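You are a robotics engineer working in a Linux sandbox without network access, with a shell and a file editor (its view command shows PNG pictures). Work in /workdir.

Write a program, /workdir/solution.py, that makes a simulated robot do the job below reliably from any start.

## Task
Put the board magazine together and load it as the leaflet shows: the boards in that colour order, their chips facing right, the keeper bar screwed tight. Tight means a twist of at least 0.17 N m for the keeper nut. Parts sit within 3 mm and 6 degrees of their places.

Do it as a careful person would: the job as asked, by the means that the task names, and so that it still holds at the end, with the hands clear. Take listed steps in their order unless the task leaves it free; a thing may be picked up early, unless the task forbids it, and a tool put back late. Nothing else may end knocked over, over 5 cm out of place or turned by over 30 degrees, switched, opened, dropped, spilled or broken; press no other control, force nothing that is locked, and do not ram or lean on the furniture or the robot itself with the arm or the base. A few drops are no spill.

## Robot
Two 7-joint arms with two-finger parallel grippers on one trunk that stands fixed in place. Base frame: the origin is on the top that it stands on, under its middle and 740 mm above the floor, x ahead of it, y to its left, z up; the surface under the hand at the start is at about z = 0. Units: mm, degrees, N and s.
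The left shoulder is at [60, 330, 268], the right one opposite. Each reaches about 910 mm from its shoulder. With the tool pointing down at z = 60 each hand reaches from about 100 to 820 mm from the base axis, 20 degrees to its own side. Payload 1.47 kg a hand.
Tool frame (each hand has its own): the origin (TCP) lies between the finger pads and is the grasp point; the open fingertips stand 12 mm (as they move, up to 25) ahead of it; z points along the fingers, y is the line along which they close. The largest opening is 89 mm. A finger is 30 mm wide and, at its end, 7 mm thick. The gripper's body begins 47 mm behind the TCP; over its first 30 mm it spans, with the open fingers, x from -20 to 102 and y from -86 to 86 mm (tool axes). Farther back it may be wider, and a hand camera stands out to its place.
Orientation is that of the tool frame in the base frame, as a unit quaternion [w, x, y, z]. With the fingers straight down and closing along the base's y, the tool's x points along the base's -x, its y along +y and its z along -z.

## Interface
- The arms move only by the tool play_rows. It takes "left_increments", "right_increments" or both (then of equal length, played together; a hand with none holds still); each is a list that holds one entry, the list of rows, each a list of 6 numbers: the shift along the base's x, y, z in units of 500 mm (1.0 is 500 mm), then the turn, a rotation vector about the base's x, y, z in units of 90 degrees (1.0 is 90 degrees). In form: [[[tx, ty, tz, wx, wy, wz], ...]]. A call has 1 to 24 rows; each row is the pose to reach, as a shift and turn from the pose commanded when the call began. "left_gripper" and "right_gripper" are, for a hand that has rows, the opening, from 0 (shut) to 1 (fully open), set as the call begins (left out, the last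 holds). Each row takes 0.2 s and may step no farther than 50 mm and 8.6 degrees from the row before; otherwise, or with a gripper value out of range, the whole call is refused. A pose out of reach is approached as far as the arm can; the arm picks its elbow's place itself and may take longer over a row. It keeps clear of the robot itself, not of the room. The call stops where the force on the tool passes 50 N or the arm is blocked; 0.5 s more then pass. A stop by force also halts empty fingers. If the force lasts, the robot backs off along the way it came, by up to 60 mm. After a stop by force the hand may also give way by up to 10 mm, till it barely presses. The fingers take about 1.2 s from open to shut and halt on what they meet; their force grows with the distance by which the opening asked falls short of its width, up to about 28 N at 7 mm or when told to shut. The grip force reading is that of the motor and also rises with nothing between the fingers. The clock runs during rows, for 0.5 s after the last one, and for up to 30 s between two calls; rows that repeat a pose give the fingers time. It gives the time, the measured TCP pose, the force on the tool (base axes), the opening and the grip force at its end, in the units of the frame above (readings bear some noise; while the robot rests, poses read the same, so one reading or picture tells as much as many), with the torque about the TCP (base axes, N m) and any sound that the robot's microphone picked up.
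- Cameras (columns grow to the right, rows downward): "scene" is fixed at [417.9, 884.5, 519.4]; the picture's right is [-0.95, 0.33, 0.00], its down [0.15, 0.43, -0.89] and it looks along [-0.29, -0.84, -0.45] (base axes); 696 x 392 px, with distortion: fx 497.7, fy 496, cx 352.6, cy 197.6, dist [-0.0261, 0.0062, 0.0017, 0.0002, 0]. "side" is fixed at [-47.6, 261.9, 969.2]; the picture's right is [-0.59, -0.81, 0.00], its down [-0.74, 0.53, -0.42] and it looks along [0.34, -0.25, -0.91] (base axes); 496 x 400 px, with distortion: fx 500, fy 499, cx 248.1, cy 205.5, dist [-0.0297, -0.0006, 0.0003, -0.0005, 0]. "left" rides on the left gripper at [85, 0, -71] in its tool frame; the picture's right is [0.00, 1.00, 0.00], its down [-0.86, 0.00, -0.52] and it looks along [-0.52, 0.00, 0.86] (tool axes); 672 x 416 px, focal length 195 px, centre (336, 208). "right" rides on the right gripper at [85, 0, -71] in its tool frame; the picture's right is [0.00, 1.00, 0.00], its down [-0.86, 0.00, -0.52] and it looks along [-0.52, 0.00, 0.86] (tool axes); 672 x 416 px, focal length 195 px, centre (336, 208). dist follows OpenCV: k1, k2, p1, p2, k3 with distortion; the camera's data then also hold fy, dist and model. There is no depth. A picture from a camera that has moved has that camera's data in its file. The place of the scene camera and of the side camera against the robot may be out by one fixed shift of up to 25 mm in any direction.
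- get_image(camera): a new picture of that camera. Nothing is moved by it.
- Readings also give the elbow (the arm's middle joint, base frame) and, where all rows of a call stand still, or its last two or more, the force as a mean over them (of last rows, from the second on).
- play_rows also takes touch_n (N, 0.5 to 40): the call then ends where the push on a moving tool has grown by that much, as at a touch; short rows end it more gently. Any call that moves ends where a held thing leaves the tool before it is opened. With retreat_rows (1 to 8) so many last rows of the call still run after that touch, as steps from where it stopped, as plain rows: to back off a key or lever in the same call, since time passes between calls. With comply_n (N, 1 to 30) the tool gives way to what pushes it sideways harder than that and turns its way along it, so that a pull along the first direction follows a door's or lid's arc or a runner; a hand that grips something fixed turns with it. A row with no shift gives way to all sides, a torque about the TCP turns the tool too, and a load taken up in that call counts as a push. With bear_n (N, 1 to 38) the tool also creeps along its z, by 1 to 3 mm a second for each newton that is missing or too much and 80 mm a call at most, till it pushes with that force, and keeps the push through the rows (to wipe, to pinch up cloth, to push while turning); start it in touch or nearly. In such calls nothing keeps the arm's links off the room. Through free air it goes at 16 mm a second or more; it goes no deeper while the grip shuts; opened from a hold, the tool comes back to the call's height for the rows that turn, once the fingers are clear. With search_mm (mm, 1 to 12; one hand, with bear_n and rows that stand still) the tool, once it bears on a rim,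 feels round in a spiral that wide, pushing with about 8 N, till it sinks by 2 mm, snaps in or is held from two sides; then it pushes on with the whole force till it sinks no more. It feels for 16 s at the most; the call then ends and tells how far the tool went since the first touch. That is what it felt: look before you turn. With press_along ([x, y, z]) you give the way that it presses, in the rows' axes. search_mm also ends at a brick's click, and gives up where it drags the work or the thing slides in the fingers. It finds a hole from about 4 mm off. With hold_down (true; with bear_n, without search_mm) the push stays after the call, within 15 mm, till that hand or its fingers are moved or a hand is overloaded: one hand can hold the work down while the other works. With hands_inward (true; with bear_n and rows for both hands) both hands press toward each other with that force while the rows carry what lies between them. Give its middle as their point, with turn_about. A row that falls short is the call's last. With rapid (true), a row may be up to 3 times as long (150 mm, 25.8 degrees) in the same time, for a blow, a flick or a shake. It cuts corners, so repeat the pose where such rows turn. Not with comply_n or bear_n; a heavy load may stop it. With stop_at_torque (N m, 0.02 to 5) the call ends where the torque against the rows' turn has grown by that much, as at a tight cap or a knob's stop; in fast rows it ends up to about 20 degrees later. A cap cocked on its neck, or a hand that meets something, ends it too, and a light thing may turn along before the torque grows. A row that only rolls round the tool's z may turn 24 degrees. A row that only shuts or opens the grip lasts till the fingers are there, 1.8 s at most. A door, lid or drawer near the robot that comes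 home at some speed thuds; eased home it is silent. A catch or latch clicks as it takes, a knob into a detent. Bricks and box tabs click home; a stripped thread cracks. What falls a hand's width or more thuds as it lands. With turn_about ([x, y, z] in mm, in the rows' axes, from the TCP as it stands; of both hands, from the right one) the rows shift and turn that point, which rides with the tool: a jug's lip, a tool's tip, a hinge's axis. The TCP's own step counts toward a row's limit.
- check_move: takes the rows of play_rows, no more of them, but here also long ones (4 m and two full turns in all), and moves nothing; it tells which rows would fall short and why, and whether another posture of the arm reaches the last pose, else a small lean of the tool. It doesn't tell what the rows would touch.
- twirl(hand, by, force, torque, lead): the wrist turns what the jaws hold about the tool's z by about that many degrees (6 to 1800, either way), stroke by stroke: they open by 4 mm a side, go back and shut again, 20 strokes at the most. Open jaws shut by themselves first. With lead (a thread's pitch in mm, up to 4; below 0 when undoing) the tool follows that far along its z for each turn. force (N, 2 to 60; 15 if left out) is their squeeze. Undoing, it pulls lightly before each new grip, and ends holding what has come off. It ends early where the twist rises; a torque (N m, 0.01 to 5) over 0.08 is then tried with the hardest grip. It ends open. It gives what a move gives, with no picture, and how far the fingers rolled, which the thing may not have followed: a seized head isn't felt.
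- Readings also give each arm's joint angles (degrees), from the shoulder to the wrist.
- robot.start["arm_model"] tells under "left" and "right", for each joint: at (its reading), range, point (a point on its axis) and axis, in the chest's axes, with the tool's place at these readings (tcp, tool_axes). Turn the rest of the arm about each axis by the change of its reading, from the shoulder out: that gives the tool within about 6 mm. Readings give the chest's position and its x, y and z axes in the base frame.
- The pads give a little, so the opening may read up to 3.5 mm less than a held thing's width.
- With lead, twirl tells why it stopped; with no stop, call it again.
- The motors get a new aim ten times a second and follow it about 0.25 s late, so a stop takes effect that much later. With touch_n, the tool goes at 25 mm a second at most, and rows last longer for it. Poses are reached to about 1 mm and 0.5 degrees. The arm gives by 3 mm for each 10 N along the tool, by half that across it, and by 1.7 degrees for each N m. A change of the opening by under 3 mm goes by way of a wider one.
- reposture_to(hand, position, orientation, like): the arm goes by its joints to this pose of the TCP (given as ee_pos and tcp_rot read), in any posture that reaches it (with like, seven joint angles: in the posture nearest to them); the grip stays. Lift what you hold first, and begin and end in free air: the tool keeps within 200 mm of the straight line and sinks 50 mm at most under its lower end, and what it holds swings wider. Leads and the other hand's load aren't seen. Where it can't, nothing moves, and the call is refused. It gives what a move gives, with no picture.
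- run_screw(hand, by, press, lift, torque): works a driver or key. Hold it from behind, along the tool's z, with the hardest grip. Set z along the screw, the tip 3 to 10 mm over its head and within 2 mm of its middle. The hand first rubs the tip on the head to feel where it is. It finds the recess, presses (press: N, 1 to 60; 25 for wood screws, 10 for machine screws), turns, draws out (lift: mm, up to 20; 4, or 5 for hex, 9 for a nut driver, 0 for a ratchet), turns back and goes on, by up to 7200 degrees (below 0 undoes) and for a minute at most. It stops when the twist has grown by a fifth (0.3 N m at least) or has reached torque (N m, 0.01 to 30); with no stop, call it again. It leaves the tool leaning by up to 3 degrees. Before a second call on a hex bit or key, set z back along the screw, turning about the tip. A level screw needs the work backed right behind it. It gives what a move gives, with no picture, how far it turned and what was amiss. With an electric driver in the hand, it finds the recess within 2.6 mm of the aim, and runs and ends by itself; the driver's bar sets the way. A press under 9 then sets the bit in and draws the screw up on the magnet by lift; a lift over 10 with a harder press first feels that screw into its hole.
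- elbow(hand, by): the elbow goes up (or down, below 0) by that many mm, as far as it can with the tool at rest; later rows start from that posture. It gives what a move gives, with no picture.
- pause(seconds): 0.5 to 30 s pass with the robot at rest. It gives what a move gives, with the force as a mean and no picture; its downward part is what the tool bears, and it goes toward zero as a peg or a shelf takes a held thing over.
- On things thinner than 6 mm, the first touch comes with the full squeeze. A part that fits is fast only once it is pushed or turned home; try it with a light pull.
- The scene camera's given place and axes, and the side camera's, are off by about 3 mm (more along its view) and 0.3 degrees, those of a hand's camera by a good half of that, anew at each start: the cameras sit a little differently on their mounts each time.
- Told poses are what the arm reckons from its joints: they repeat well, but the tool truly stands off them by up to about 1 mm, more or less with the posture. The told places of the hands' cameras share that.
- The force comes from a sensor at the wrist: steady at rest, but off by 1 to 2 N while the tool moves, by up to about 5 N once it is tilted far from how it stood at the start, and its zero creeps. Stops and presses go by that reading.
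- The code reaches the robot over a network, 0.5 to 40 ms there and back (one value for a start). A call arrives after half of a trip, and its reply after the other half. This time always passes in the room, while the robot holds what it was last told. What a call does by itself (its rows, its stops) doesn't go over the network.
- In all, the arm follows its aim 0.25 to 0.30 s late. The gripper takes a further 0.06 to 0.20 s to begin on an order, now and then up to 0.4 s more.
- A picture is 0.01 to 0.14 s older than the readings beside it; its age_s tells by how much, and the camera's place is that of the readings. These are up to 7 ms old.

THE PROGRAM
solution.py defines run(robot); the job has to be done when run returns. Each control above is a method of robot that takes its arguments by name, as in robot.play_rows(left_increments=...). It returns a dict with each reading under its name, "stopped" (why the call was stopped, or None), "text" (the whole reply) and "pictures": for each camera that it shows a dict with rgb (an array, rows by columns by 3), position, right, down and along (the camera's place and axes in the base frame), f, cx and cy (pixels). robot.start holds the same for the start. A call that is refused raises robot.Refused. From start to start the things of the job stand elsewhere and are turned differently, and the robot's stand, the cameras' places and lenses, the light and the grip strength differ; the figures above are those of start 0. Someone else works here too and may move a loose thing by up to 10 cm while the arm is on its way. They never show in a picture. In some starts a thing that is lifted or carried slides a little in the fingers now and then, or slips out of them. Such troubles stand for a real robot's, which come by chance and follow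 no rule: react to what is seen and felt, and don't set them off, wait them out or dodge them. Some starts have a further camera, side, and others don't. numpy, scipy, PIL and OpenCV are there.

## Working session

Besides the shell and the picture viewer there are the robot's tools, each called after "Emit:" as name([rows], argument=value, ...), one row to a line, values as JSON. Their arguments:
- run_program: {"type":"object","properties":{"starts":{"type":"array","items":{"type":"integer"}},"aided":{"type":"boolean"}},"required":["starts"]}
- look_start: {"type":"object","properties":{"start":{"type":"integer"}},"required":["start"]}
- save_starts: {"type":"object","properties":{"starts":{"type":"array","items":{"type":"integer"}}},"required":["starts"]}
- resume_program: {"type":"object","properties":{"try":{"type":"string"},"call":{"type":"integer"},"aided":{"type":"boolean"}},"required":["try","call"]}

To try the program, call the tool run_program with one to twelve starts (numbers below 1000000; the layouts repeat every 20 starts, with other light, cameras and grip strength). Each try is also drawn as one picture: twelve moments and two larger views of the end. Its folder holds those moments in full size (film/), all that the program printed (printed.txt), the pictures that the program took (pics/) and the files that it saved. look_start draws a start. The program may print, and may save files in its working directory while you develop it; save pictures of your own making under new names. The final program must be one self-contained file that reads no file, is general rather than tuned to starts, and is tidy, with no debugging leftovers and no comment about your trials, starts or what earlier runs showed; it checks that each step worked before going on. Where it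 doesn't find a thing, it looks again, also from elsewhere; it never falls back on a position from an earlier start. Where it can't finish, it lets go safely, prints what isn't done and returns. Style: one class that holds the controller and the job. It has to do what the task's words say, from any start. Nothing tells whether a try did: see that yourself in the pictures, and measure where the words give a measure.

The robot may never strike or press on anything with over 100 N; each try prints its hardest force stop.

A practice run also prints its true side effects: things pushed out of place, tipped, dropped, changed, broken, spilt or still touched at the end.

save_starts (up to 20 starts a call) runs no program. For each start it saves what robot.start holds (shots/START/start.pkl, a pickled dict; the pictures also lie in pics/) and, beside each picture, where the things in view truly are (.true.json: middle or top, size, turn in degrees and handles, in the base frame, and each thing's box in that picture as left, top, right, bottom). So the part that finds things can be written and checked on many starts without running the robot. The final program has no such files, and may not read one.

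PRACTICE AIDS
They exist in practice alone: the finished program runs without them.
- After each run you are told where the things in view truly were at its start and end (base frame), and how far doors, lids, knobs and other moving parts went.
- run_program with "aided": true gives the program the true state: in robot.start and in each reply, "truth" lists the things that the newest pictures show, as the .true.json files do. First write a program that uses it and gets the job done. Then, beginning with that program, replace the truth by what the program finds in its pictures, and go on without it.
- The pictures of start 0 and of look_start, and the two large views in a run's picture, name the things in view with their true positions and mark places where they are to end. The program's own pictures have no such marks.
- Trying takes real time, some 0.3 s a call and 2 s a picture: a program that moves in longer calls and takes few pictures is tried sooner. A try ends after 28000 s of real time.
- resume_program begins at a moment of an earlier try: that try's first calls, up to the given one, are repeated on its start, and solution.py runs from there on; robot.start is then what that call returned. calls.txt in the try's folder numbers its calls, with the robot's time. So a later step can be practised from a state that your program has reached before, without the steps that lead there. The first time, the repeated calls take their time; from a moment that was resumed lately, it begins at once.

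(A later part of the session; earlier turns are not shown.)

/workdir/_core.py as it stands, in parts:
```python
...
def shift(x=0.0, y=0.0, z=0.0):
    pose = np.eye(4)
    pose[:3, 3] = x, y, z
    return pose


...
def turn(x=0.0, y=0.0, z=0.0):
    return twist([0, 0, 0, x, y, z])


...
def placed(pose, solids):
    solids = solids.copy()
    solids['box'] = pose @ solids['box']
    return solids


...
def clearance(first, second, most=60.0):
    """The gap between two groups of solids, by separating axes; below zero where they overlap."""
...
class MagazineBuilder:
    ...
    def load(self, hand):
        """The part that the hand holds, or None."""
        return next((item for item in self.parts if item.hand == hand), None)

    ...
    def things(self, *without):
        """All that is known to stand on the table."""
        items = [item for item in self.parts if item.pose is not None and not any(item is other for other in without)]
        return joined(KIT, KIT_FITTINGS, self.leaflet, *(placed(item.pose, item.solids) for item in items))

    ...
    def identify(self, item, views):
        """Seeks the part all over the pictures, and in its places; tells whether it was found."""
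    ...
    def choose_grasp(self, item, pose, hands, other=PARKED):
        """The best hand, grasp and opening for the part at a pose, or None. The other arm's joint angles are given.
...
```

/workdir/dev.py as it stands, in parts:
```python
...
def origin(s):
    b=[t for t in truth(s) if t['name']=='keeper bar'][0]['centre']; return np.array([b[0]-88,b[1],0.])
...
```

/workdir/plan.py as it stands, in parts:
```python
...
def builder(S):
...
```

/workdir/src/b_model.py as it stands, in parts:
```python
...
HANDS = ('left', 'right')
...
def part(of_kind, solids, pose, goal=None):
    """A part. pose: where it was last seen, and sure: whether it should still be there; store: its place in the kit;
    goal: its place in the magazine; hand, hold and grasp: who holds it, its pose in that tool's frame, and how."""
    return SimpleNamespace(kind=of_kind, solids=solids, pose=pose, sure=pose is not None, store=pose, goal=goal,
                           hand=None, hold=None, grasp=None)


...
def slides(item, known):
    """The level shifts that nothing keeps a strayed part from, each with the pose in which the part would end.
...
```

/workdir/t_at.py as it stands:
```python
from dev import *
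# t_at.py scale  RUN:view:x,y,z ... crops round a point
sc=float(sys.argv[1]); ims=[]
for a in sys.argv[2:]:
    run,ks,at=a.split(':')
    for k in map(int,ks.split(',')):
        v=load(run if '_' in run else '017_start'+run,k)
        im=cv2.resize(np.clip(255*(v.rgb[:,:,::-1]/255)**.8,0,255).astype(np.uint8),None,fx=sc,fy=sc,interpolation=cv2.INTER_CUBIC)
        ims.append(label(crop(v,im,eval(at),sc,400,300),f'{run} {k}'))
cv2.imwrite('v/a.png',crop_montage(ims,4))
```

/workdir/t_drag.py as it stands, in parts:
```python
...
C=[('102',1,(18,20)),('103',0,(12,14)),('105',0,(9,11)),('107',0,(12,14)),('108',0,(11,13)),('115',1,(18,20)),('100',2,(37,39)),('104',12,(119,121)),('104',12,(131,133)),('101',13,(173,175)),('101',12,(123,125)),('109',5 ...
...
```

```bash
cd /workdir && cat > t_d2.py <<'EOF'
from t_drag import *
for run,i,(a,z) in (C[6],C[7]):
    run='017_start'+run
    V=[load(run,k) for k in range(a,z+1)]; b=builder(int(run.split('start')[1])%20)
    b.leaflet=V[-1].leaflet; b.parts=[part(p.kind,p.solids,p.pose) for p in V[-1].parts]; it=b.parts[i]; it.pose=None; it.store=None
    it.goal=shift(0,95.5,64) if i==2 else shift(z=121)@turn(z=90)
    b.identify(it,V); print(it.pose[:3].round(2), clearance(placed(it.pose,it.solids),b.things(it)), origin(int(run[-3:])%20))
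    for way,pose in slides(it,b.things(it)):
        g=b.choose_grasp(it,pose,HANDS); print(way[:2].round(),pose[:3,3].round(),pose[2,:3].round(1),g and round(g.cost),end=' | ')
    print()
EOF
python3 t_d2.py; python3 t_at.py 2.5 100:37,38,39:-69,209,10
```

```text
[[  0.    -0.22  -0.98 -69.33]
 [ -1.     0.01  -0.   209.42]
 [  0.01   0.98  -0.22  10.71]] 0.35615800073566106 [234. 120.   0.]
[ 0. 20.] [-69. 229.  10.] [ 0.  1. -0.] None | [ 0. 40.] [-69. 249.  10.] [ 0.  1. -0.] None | [ 0. 70.] [-69. 279.  10.] [ 0.  1. -0.] None | [  0. 100.] [-69. 309.  10.] [ 0.  1. -0.] None | [-10.  17.] [-79. 227.   8.] [ 0.   1.  -0.2] None | [-20.  35.] [-89. 244.   7.] [ 0.   1.  -0.2] None | [-35.  61.] [-104.  270.    2.] [ 0.  1. -0.] None | [-50.  87.] [-119.  296.    2.] [ 0.  1. -0.] None | [-17.  10.] [-87. 219.   7.] [ 0.   1.  -0.2] None | [-35.  20.] [-104.  229.    2.] [ 0.  1. -0.] None | [-61.  35.] [-130.  244.    2.] [ 0.  1. -0.] None | [-87.  50.] [-156.  259.    2.] [ 0.  1. -0.] None | [-20.   0.] [-89. 209.   7.] [ 0.   1.  -0.2] None | [-40.   0.] [-109.  209.    2.] [ 0.  1. -0.] None | [-70.   0.] [-139.  209.    2.] [ 0.  1. -0.] None | [-100.    0.] [-169.  209.    2.] [ 0.  1. -0.] None | [-17. -10.] [-87. 199.   7.] [ 0.   1.  -0.2] None | [-35. -20.] [-104.  189.    2.] [ 0.  1. -0.] None | [-61. -35.] [-130.  174.    2.] [ 0.  1. -0.] None | [-87. -50.] [-156.  159.    2.] [ 0.  1. -0.] None | [-10. -17.] [-79. 192.   8.] [ 0.   1.  -0.2] None | [-20. -35.] [-89. 175.   7.] [ 0.   1.  -0.2] None | [-35. -61.] [-104.  149.    2.] [ 0.  1. -0.] None | [-50. -87.] [-119.  123.    2.] [ 0.  1. -0.] None | [ -0. -20.] [-69. 189.  13.] [ 0.   1.  -0.2] None | 
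[[-0.   -0.92  0.39 67.05]
 [ 1.   -0.   -0.   -0.24]
 [ 0.    0.39  0.92 16.34]] -3.6626919506205216 [234. 120.   0.]
[ 0. 20.] [67. 20. 19.] [0.  0.4 0.9] None | [ 0. 40.] [67. 40. 19.] [0.  0.4 0.9] None | [ -0. -20.] [ 67. -20.  19.] [0.  0.4 0.9] None | [ -0. -40.] [ 67. -40.  19.] [0.  0.4 0.9] None | 
```

View /workdir/v/a.png

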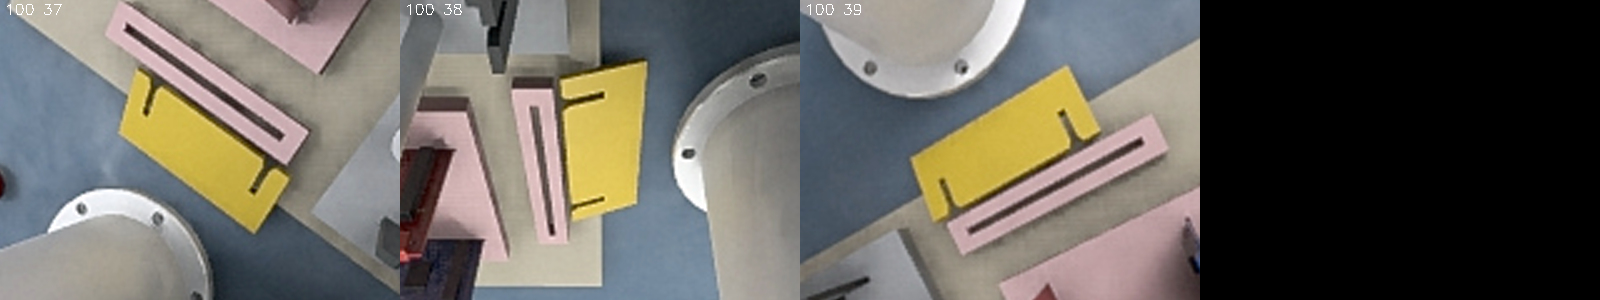

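```bash
cd /workdir && cat build.sh && wc -l src/* && cat src/a_geom.py src/b_model.py
```

```text
#!/bin/bash
cd /workdir
if [ "$1" = final ]; then cat src/[a-z]_*.py > solution.py; else cat src/[a-z]_*.py $2 debug_tail.py > solution.py; fi
python3 -c "import ast;ast.parse(open('solution.py').read())"; wc -l solution.py
  186 src/a_geom.py
  338 src/b_model.py
  375 src/c_vision.py
  884 src/d_job.py
 1783 total
"""Builds the board magazine from its kit and loads it as the leaflet shows.

Poses are 4 x 4 matrices (mm). The job is planned in the kit's frame: its origin lies on the table under the
middle of the magazine's base, x points away from the robot, y to the left and z up. Every picture is first
matched to a model of the kit, so that parts, their places and the hands are all measured against the kit.
"""
from functools import lru_cache
from itertools import product
from types import SimpleNamespace

import cv2
import numpy as np
from scipy.optimize import least_squares
from scipy.spatial.transform import Rotation


# ---------------------------------------------------------------- poses

def shift(x=0.0, y=0.0, z=0.0):
    pose = np.eye(4)
    pose[:3, 3] = x, y, z
    return pose


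def twist(six):
    """The pose of a shift (mm) and a rotation vector (degrees)."""
    pose = shift(*six[:3])
    pose[:3, :3] = cv2.Rodrigues(np.radians(np.array(six[3:], float)))[0]
    return pose


def untwist(pose):
    return np.r_[pose[:3, 3], Rotation.from_matrix(pose[:3, :3]).as_rotvec(degrees=True)]


def turn(x=0.0, y=0.0, z=0.0):
    return twist([0, 0, 0, x, y, z])


def frame(origin, x, y, z):
    pose = np.eye(4)
    pose[:3] = np.column_stack([x, y, z, origin])
    return pose


def squared(pose):
    """The pose with its axes made exactly square to each other."""
    left, _, right = np.linalg.svd(pose[:3, :3])
    return frame(pose[:3, 3], *(left @ right).T)


def step_between(start, goal):
    """The shift and the rotation vector, both in the outer axes, that lead from one pose to another."""
    return np.r_[goal[:3, 3] - start[:3, 3], untwist(goal @ inverse(start))[3:]]


def stepped(start, six):
    pose = turn(*six[3:]) @ start
    pose[:3, 3] = start[:3, 3] + six[:3]
    return pose


def path_through(poses, pace):
    """The first pose, and all on the straight way through the others in steps of at most pace mm."""
    path = list(poses[:1])
    for pose in poses[1:]:
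        start, step = path[-1], step_between(path[-1], pose)
        count = int(max(length(step[:3]) / pace, length(step[3:]) / 7.8)) + 1
        path += [stepped(start, step * k / count) for k in range(1, count + 1)]
    return path


def moved(pose, points):
    return np.asarray(points, float) @ pose[..., :3, :3].swapaxes(-1, -2) + (
        pose[:3, 3] if pose.ndim == 2 else pose[:, None, :3, 3])


def unit(vector):
    return vector / np.maximum(np.linalg.norm(vector, axis=-1, keepdims=True), 1e-9)


def heading(pose):
    return np.degrees(np.arctan2(pose[1, 0], pose[0, 0]))


def lean_of(pose):
    """The angle between the pose's z and straight up."""
    return np.degrees(np.arccos(np.clip(pose[2, 2], -1, 1)))


inverse = np.linalg.inv
length = np.linalg.norm
DOWN = turn(y=180)


# ---------------------------------------------------------------- solids: boxes and cylinders

SOLID = np.dtype([('box', float, (4, 4)), ('paint', 'U8'), ('round', bool)])


def solid(x, y, z, paint='robot', is_round=False):
    """A box, or the upright cylinder in it. Each side is given as its two ends or as half its length."""
    ends = np.array([sorted(side) if np.ndim(side) else (-side, side) for side in (x, y, z)], float)
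    box = shift(*ends.mean(1)) @ np.diag([*np.diff(ends)[:, 0] / 2, 1])
    return np.array([(box, paint, is_round)], SOLID)


def placed(pose, solids):
    solids = solids.copy()
    solids['box'] = pose @ solids['box']
    return solids


def joined(*groups):
    return np.concatenate([np.zeros(0, SOLID), *groups])


def swept(solids):
    """The solids on a short way up and a longer one down."""
    return joined(*(placed(shift(z=z), solids) for z in (30, 0, -40, -80)))


def strut(start, end, half_x, half_y, is_round=False):
    """A link of the robot from one point to another."""
    along = unit(np.subtract(end, start))
    across = unit(np.cross(along, (1, 0, 0) if abs(along[0]) < 0.9 else (0, 1, 0)))
    link = solid(half_x, half_y, (0, length(np.subtract(end, start))), is_round=is_round)
    return placed(frame(start, np.cross(across, along), across, along), link)


def clearance(first, second, most=60.0):
    """The gap between two groups of solids, by separating axes; below zero where they overlap."""
    def bounds(solids):
        return solids['box'][:, :3, 3], np.abs(solids['box'][:, :3, :3]).sum(2)

    def extent(solids, axes):
        span = np.abs(axes @ solids['box'][:, :3, :3])
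        flat = np.where(solids['round'][:, None], np.hypot(span[..., 0], span[..., 1]), span[..., :2].sum(2))
        return flat + span[..., 2]

    (middle_a, half_a), (middle_b, half_b) = bounds(first), bounds(second)
    i, j = np.nonzero((np.abs(middle_a[:, None] - middle_b) - half_a[:, None] - half_b).max(2) < most)
    if not len(i):
        return most
    a, b, apart = first[i], second[j], (middle_a[i] - middle_b[j])[:, None]
    axes_a, axes_b = (unit(s['box'][:, :3, :3].swapaxes(1, 2)) for s in (a, b))
    radial = [apart - (apart * axes).sum(2, keepdims=True) * axes for axes in (axes_a, axes_b)]
    crossed = np.cross(axes_a[:, :, None], axes_b[:, None]).reshape(-1, 9, 3)
    axes = np.concatenate([axes_a, axes_b, crossed, *radial], 1)
    gaps = np.abs((unit(axes) * apart).sum(2)) - extent(a, unit(axes)) - extent(b, unit(axes))
    return min(most, np.where(length(axes, axis=2) > 1e-3, gaps, -np.inf).max(1).min())


def cast(origin, rays, solids):
    """For each ray: how many ray lengths away it first meets a solid, and which one (-1 for none)."""
    into = inverse(solids['box'])
    start = moved(into, [origin]).astype(np.float32)
    along = (rays @ into[:, :3, :3].swapaxes(1, 2)).astype(np.float32)
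    along[np.abs(along) < 1e-9] = 1e-9
    middle, half = -start / along, 1 / np.abs(along)
    enter, leave = (middle - half).max(2), (middle + half).min(2)
    start, along, is_round = start[solids['round'], :, :2], along[solids['round'], :, :2], solids['round']
    speed = (along ** 2).sum(2)
    middle = -(start * along).sum(2) / speed
    room = 1 - ((start + middle[..., None] * along) ** 2).sum(2)
    half = np.sign(room) * np.sqrt(np.abs(room) / speed)
    enter[is_round] = np.maximum(enter[is_round], middle - half)
    leave[is_round] = np.minimum(leave[is_round], middle + half)
    enter[(enter > leave) | (enter < 0)] = np.inf
    reach = enter.min(0)
    return reach, np.where(np.isfinite(reach), enter.argmin(0), -1)


def prism_edges(sides):
    """The edges of a unit prism: both ends and the normals of the two faces that meet there."""
    edges = []
    for k in range(sides):
        a, b, face, next_face = ((np.cos(t), np.sin(t), 0) for t in
                                 2 * np.pi / sides * (k + np.array([-0.5, 0.5, 0, 1])))
        a, b = (np.array(end) / np.cos(np.pi / sides) for end in (a, b))
        up = np.array([0, 0, 1])
        edges += [(a + up, b + up, face, up), (a - up, b - up, face, -up), (b - up, b + up, face, next_face)]
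    return np.array(edges, float)


EDGES = {False: prism_edges(4), True: prism_edges(24)}


# ---------------------------------------------------------------- the kit and its parts

PAINT = {'table': (72, 88, 106), 'beige': (134, 126, 110), 'foam': (166, 135, 135), 'grey': (136, 137, 141),
         'label': (200, 194, 182), 'black': (36, 35, 34), 'groove': (8, 8, 8), 'bright': (205, 205, 210),
         'steel': (100, 101, 104), 'yellow': (156, 130, 44), 'red': (125, 36, 36), 'green': (34, 96, 58),
         'blue': (33, 56, 104), 'paper': (175, 172, 165), 'room': (140, 137, 128)}
COLOURS = ('red', 'green', 'blue')
SIDES = (1, -1)
STUD_Y, STUD_TOP = 123.5, 136.5
WALL_X, PLATE_Y = 38.3, 95.5
GROOVES = 77.0 - 22.0 * np.arange(8)

KIT = joined(
    solid((-69, 181), 360, (0, 8), 'beige'),
    solid(56, 138, (8, 28), 'grey'),
    solid((-54, -48), 30, (28, 28.3), 'label'),
    solid((118, 174), 118.3, (8, 20), 'foam'),
    *(solid((-2, 174.6), (s * 175.3, s * 304.1), (8, 20), 'foam') for s in SIDES),
    *(solid((-46, -26), (s * 162, s * 286), (8, 20), 'foam') for s in SIDES))
KIT_FITTINGS = joined(
    solid((-370, 440), 620, (-50, 0), 'table'),
    *(solid((75, 101), (s * 76, s * 84), (8, 16), 'foam') for s in SIDES),
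    *(placed(shift(y=s * STUD_Y), solid(radius, radius, (28, top), 'steel', True))
      for s in SIDES for radius, top in ((7, 117), (4, STUD_TOP))))

GROUND = joined(KIT_FITTINGS[:1], KIT[:1])

LEAFLET_LEAN = 60.0
LEAFLET = joined(placed(turn(y=-LEAFLET_LEAN), solid((0, 297), 210, (-4, 0), 'paper')),
                 solid((0, 190), 210, (-4, 0), 'paper'))
PLAN_HEIGHT, PLAN_Y, PLAN_SCALE = 45.6, -99.8, 0.614


def wall_solids():
    """Like all flat parts, the wall lies along its x with its top toward z. Its ribs face -y."""
    return joined(solid(108, 2, (-36, 14), 'black'), solid(93.3, 2, (14, 36), 'black'),
                  solid(88, (-5, -2), (-22, 36), 'black'),
                  *(solid((s * 97.7, s * 108), 2, (14, 36), 'black') for s in SIDES),
                  *(solid((x - 1.2, x + 1.2), (-5.05, -4.9), (-22, 30), 'groove') for x in GROOVES))


def plate_solids():
    return joined(solid(52, 2, (0, 22), 'yellow'), solid(36.1, 2, (-22, 0), 'yellow'),
                  *(solid((s * 40.5, s * 52), 2, (-22, 0), 'yellow') for s in SIDES))


def board_solids(colour):
    """The chips face -y."""
    return joined(solid(36, 0.8, 44, colour), solid(30, 3.5, (32, 44), colour),
                  solid((-28, -20), (-6.8, -0.8), 24, 'black'), solid((19.5, 28.5), (-6.8, -0.8), 24, 'green'),
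                  solid(7, (-3.3, -0.8), (-8, 13), 'black'))


def bar_solids():
    return joined(solid(135, 11, (3.9, 4), 'bright'), solid(135, 11, 3.9, 'steel'),
                  *(placed(shift(x=s * STUD_Y), solid(4.5, 4.5, (4, 4.05), 'black', True)) for s in SIDES))


def nut_solids():
    """A thumb nut: a disc round the origin, with its hub below."""
    return joined(solid(12, 12, 4, 'red', True), solid(6, 6, (-10, -4), 'red', True),
                  solid(3, 3, (-10.05, 4.05), 'black', True))


# ---------------------------------------------------------------- the robot

HANDS = ('left', 'right')
SIDE, OTHER = {'left': 1, 'right': -1}, {'left': 'right', 'right': 'left'}
HOVER = 60.0
FULL_OPENING = 88.8
CAMERA = squared(frame((85, 0, -71), (0, 1, 0), (-0.857, 0, -0.515), (-0.515, 0, 0.857)))
PARKED = np.array([30.0, -35.0, 0.0, 78.0, 0.0, 72.0, 0.0])
# The mast between the arms, and the room's wall behind the table.
STAND = joined(solid(52, 52, (0, 85), is_round=True), solid((-110, 72), 26, (85, 117)),
               strut((-10, 0, 110), (-110, 0, 510), 16, 16, True), solid((680, 720), 1500, (0, 1500)))


def fingertip(opening):
    """How far the fingertips stand ahead of the TCP."""
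    return np.sqrt(55 ** 2 - (opening / 2 - 8.7) ** 2) - 30


@lru_cache(maxsize=64)
def hand_solids(opening):
    """The gripper, its camera and the wrist, in the tool's frame."""
    tip, gap = fingertip(opening), opening / 2
    knee_y, knee_z = (np.interp(opening, (0, 30, 60, 89), run) for run in ((46, 60, 71, 80), (-43, -48, -56, -68)))
    fingers = [piece for s in SIDES for piece in (
        solid(16, (s * gap, s * (gap + 7)), (tip - 40, tip)),
        solid(8.5, (s * gap, s * (gap + 14.6)), (tip - 40, tip - 10.5)),
        solid(6, (s * gap, s * (gap + 21)), (tip - 50, tip - 34)),
        strut((0, s * (gap + 15), tip - 42), (0, s * knee_y, knee_z), 6, 6),
        strut((0, s * knee_y, knee_z), (0, s * 42, -82), 6, 6),
        strut((0, s * (gap + 8), tip - 40), (0, s * 16, -62), 14, 6))]
    return joined(*fingers, solid((-25, 35), 54, (-80, -47)), solid(38, 54, (-150, -80)),
                  solid(39, 39, (-290, -150), is_round=True), solid((-57, -30), 16, (-120, -80)),
                  solid((35, 80), 8, (-125, -88)), solid((66, 108), 20, (-104, -62)))


def arm_model(start, hand):
    given, chest = start['arm_model'][hand], np.array(start['chest position'])
    axes = unit(np.array(given['axis'], float))
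    return SimpleNamespace(at=np.array(given['at']), limits=np.array(given['range']).T, axes=axes,
                           points=np.array(given['point']) + chest, cross=np.cross(axes[:, None], -np.eye(3)),
                           tool=squared(frame(given['tcp'] + chest, *given['tool_axes'])))


def forward(arm, joints):
    """The tool's pose, and a point on each joint's axis with that axis."""
    angle = np.radians(joints - arm.at)[:, None, None]
    links = np.tile(np.eye(4), (7, 1, 1))
    links[:, :3, :3] += np.sin(angle) * arm.cross + (1 - np.cos(angle)) * (arm.cross @ arm.cross)
    links[:, :3, 3] = arm.points - np.einsum('kij,kj->ki', links[:, :3, :3], arm.points)
    for k in range(1, 7):
        links[k] = links[k - 1] @ links[k]
    points = np.einsum('kij,kj->ki', links[:, :3, :3], arm.points) + links[:, :3, 3]
    return links[6] @ arm.tool, points, np.einsum('kij,kj->ki', links[:, :3, :3], arm.axes)


def follow(arm, goal, joints, rounds=8, elbow_up=0, limit=3):
    """The joint angles that the least change leads to at the goal, or None if they are out of range.
    In the first elbow_up rounds the elbow is also raised, and the wrist's rolls may wrap round."""
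    joints = np.array(joints, float)
    for k in range(rounds):
        tool, points, axes = forward(arm, joints)
        error = np.r_[(goal - tool)[:3, 3] / 300, cv2.Rodrigues(goal[:3, :3] @ tool[:3, :3].T)[0][:, 0]]
        if k >= elbow_up and length(error) < 1e-3:
            inside = (joints > arm.limits[0] + limit) & (joints < arm.limits[1] - limit)
            return joints if inside.all() else None
        jacobian = np.vstack([np.cross(axes, tool[:3, 3] - points).T / 300, axes.T])
        solver = jacobian.T @ inverse(jacobian @ jacobian.T + 1e-4 * np.eye(6))
        change = solver @ error
        if k < elbow_up:
            rise = np.r_[np.cross(axes[:3], points[3] - points[:3])[:, 2] / 300, 0, 0, 0, 0]
            rise[2] -= 0.15 * np.radians(joints[2])
            change += (np.eye(7) - solver @ jacobian) @ rise
        joints += np.degrees(change) * min(1, 0.35 / max(np.abs(change).max(), 1e-9))
        if elbow_up:
            joints[[4, 6]] = (joints[[4, 6]] + 180) % 360 - 180
            joints[[3, 5]] = np.maximum(joints[[3, 5]], 5)
    return None


def posture(arm, goal):
    """Joint angles with the elbow up that reach the goal, or None."""
    wrist = moved(goal, (0, 0, -250)) - arm.points[0]
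    joints = np.array([arm.axes[0, 2] * np.degrees(np.arctan2(wrist[1], wrist[0])), -15, 0, 140, 0, 65, 0])
    tool, _, axes = forward(arm, joints)
    joints[6] = step_between(tool, goal)[3:] @ axes[6]
    return follow(arm, goal, joints, rounds=40, elbow_up=22)


def strain(joints):
    """A cost for a posture: least with the elbow well bent, and high where it is folded or stretched out."""
    return abs(joints[3] - 130) / 50 + max(joints[3] - 170, 0) / 3 + max(55 - joints[3], 0) / 10


def arm_solids(arm, joints):
    """The column in two pieces, the shoulder, which bulges inward, and the links of the arm, in the base frame."""
    _, points, axes = forward(arm, joints)
    foot = points[0] * (1, 1, 0)
    return joined(strut(foot, foot + (0, 0, 14), 64, 64, True), strut(foot, points[0] + (0, 0, 45), 48, 48, True),
                  strut(points[1], points[1] - 135 * np.sign(foot[1]) * axes[1], 55, 55, True),
                  strut(0.55 * points[1] + 0.45 * points[3], points[3], 52, 52, True),
                  strut(points[3], points[5], 48, 48, True), strut(points[5], points[6], 42, 42, True))


# ---------------------------------------------------------------- how each kind of part is handled

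X, Y, Z = np.eye(3)


def grasps(width, point, toward, closing, tilts, cost=0.0, placing=True, aside=0.0):
    """Ways to hold a part with the fingertips at a point of it, or aside of that, as tool poses in the part's
    frame. A grasp that is not for placing only serves to pick the part up and get a better hold of it."""
    return [SimpleNamespace(width=width, cost=cost + abs(tilt) / 15, placing=placing,
                            pose=frame(point, np.cross(way, toward), way, toward) @ turn(y=tilt)
                            @ shift(aside * np.sign(tilt), 0, -fingertip(width)))
            for way in (closing, -closing) for tilt in {*tilts, *(-tilt for tilt in tilts)}]


def edge_grasps(width, closing, places):
    """Ways to take a part that lies on one face by two opposite edges."""
    return [grasp for s in SIDES for place, cost in places for depth in (6, 4.5, 3, 1.5)
            for grasp in grasps(width, place + s * depth * Y, s * Y, closing, (0, 15, 30), cost - depth / 2 + 3, False)]


def pinches(width, toward, places):
    """Ways to pinch a thin part that leans on something by the edge that is free."""
    return [grasp for place in places for grasp in grasps(width, place, toward, Y, (0, 20, 40), 0, False)]


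def kind(name, half, ways, stroke, needed, drop, turns=(0,), flips=(), search=False, play=0.0, slack=18):
    """half: half the part's size. stroke: how far it goes down from first meeting its seat; needed: how much
    of that holds it; drop: how far above its seat it may be let go. turns: about its z, the ways it may be put
    in; flips: the turns after which it looks much the same; search: whether it may feel for its seat;
    play: the kit's axis along which its seat leaves it free; slack: how much wider the fingers may open for it."""
    return SimpleNamespace(name=name, half=np.array(half, float), thin=half[1] <= 2, grasps=ways, stroke=stroke,
                           needed=needed, drop=drop, turns=turns, flips=flips, search=search, play=play, slack=slack)


HALF_TURNS = (turn(x=180), turn(y=180), turn(z=180))
WALL = kind('wall', (108, 2, 36), [
    *(grasp for x in (0, -12, 12) for grasp in grasps(7, (x, -1.5, 12), -Z, Y, (0, 12), abs(x) / 8)),
    *edge_grasps(72, Z, [(x * X, abs(abs(x) - 36) / 12) for x in (-80, -54, -36, -18, 18, 36, 54, 80)]),
    *pinches(7, Z, [(x, -1.5, -10) for x in (0, -35, 35, -70, 70)]),
    *pinches(7, -Z, [(x, -1.5, 16) for x in (-70, 70)]),
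    *(grasp for s in SIDES for grasp in pinches(4, -s * X, [(s * 91, 0, z) for z in (0, -18)]))],
    stroke=14, needed=11.5, drop=1, flips=HALF_TURNS, search=True, play=Y)
PLATE = kind('end plate', (52, 2, 22), [
    *(grasp for x, tilts in ((15, (0,)), (7, (15, 22)), (0, (22, 30, 38))) for s in SIDES[:1 + bool(x)]
      for depth in (16, 12) for grasp in grasps(4, (s * x, 0, 22 - depth), -Z, Y, tilts, x / 15 + 12 - 0.75 * depth)),
    *edge_grasps(44, Z, [(x * X, (32 - abs(x)) / 8) for x in (-32, -20, 20, 32)]),
    *pinches(4, Z, [(x, 0, -9) for x in (0, -25, 25)]),
    *(grasp for s in SIDES for grasp in pinches(4, -s * X, [(s * 37, 0, z) for z in (4, -6)]))],
    stroke=44, needed=26, drop=17, turns=(0, 180), flips=HALF_TURNS[:1], search=True)
BOARD = kind('board', (36, 0.8, 44), [
    *(grasp for x in (0, -10, 10) for grasp in grasps(7, (x, 0, 25), -Z, Y, (0, 10, 20), abs(x) / 5)),
    *edge_grasps(72, X, [(z * Z, abs(z) / 15) for z in (-28, -14, 0, 14)]),
    *pinches(1.6, Z, [(x, 0, -31) for x in (0, -16, 16)]),
    *(grasp for s in SIDES for grasp in pinches(7.6, -s * X, [(s * 17, -3, z) for z in (0, -14)]))],
    stroke=58, needed=30, drop=14, flips=HALF_TURNS)
BAR = kind('keeper bar', (135, 11, 4), [
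    *(grasp for x in (0, -10, 10) for roll in (0, -11, 11, -20, 20) for depth in (4.5, 3.5)
      for toward, closing in [moved(turn(x=roll), (-Z, Y))]
      for grasp in grasps(22 + abs(roll) / 12, x * X + depth * toward, toward, closing, (0,),
                          abs(x) / 4 + abs(roll) / 15 - depth + 4.5)),
    *(grasp for s in SIDES for x in (-40, 40) for grasp in grasps(8, (x, 6 * s, 0), s * Y, Z, (0,), 0, False))],
    stroke=19.5, needed=11, drop=6, turns=(0, 180), search=True, slack=4.5)
NUT = kind('keeper nut', (12, 12, 4), [
    *(grasp for yaw in range(0, 180, 15) for depth in (7, 4, 1.5) for aside in (0, 8, -8)
      for grasp in grasps(24, -depth * Z, -Z, moved(turn(z=yaw), Y), (15, 30, 45, 60) if aside else (0, 15, 30, 45),
                          (7 - depth) / 4 + abs(aside) / 12, aside=aside)),
    *(grasp for yaw in range(0, 180, 15) for grasp in grasps(12, -5.7 * Z, Z, moved(turn(z=yaw), Y), (0,), 0, False))],
    stroke=5.7, needed=3.5, drop=0, turns=range(0, 360, 30), flips=HALF_TURNS[:1], search=True, play=Z)
NUT_STARTED, NUT_HOME, NUT_TWIST = 141.0, 135.0, 0.25


def part(of_kind, solids, pose, goal=None):
    """A part. pose: where it was last seen, and sure: whether it should still be there; store: its place in the kit;
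    goal: its place in the magazine; hand, hold and grasp: who holds it, its pose in that tool's frame, and how."""
    return SimpleNamespace(kind=of_kind, solids=solids, pose=pose, sure=pose is not None, store=pose, goal=goal,
                           hand=None, hold=None, grasp=None)


def crowding(of_kind, grasp):
    """A cost for a first grasp: how little room it leaves for the other hand to take the part over."""
    giver = placed(grasp.pose, hand_solids(grasp.width))
    gap = max(clearance(giver, placed(other.pose, hand_solids(other.width + 14)), 20) - other.cost
              for other in of_kind.grasps if other.placing and other.cost < 1.6)
    return (20 - gap) / 2 + 40 * (gap < 7)


def flips_of(of_kind, pose):
    """The pose, and those in which such a part looks much the same."""
    return [pose, *(pose @ flip for flip in of_kind.flips)]


def foot_of(item):
    """The middle of the lower edge of a thin part that stands in a slot, with upright axes; else None."""
    if not item.kind.thin or item.hand or lean_of(item.pose) > 11:
        return None
    return shift(*moved(item.pose, -item.kind.half[2] * Z)) @ turn(z=heading(item.pose))


def steadied(item):
    """The pose in which to grip a part: upright if it leans in a slot, level if it is thick and seems to tilt."""
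    foot = foot_of(item)
    if foot is not None:
        return foot @ shift(z=item.kind.half[2])
    if not item.kind.thin and not item.hand and lean_of(item.pose) < 13:
        return shift(*item.pose[:3, 3]) @ turn(z=heading(item.pose))
    return item.pose


def error_of(item):
    """How far the part is from its goal: the shift in the kit's axes, and the angle."""
    errors = [step_between(item.goal @ turn(z=yaw), item.pose) for yaw in item.kind.turns]
    angle = lean_of(item.pose) if item.kind is NUT else min(length(error[3:]) for error in errors)
    return errors[0][:3], angle


def lowered(pose, solids, onto):
    """The pose at which the solids, let down from above, meet the others."""
    for _ in range(80):
        gap = clearance(placed(pose, solids), onto)
        if gap < 0.2:
            break
        pose = shift(z=-max(gap, 0.5)) @ pose
    return pose


def rests_of_nut(point, known):
    """The ways in which a nut can lie under a point: on its hub, on its back, tipped over or on its rim."""
    return [lowered(shift(*point + 15 * Z) @ turn(z=yaw) @ turn(x=lean), nut_solids(), known)
            for yaw, lean in ((0, 0), (0, 180), *product(range(0, 360, 45), (45, 90)))]


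def slides(item, known):
    """The level shifts that nothing keeps a strayed part from, each with the pose in which the part would end.
    It may ride up on what it leans on, and it lies down flat where it can."""
    face = item.pose[:3, item.kind.half.argmin()] * np.copysign(1, item.pose[2, item.kind.half.argmin()])
    flat = stepped(item.pose, np.r_[0, 0, 0, unit(np.cross(face, Z)) * np.degrees(np.arccos(min(face[2], 1)))])
    least = min(clearance(placed(shift(z=2.5) @ item.pose, item.solids), known), 0) - 1
    for angle in range(0, 360, 30):
        along = turn(z=angle)[:3, 0]
        slope = max(-face @ along / face[2], 0) if face[2] > 0.7 else 0
        for distance in range(10, 101, 10):
            pose = shift(*distance * along + (2.5 + min(distance * slope, 14)) * Z) @ item.pose
            if clearance(placed(pose, item.solids), known) < least:
                break
            if distance in (20, 40, 70, 100):
                ends = [lowered(end, item.solids, known) for end in (pose, shift(*distance * along + 40 * Z) @ flat)]
                yield distance * along, min(ends, key=lambda end: end[2, 3])


def spanning(near, far):
    """The pose of what spans the walls, where these stand so far along their slots."""
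    return shift(y=(near + far) / 2) @ turn(z=np.degrees((far - near) / (2 * WALL_X)))


def is_near(pose, place):
    return length(step_between(place, pose) / (5, 5, 5, 10, 10, 10)) < 1


def is_home(item):
    if item.hand or not item.sure:
        return False
    offset, angle = error_of(item)
    return length(offset[:2]) < 3.3 and -8 < offset[2] < 2.2 and angle < (20 if item.kind is NUT else 4.5)


def stands_high(item):
    """Whether the part is in its seat, but has not gone all the way down."""
    offset, angle = error_of(item)
    return item.kind is not NUT and length(offset[:2]) < 4.5 and 0 < offset[2] < item.kind.stroke and angle < 10
```

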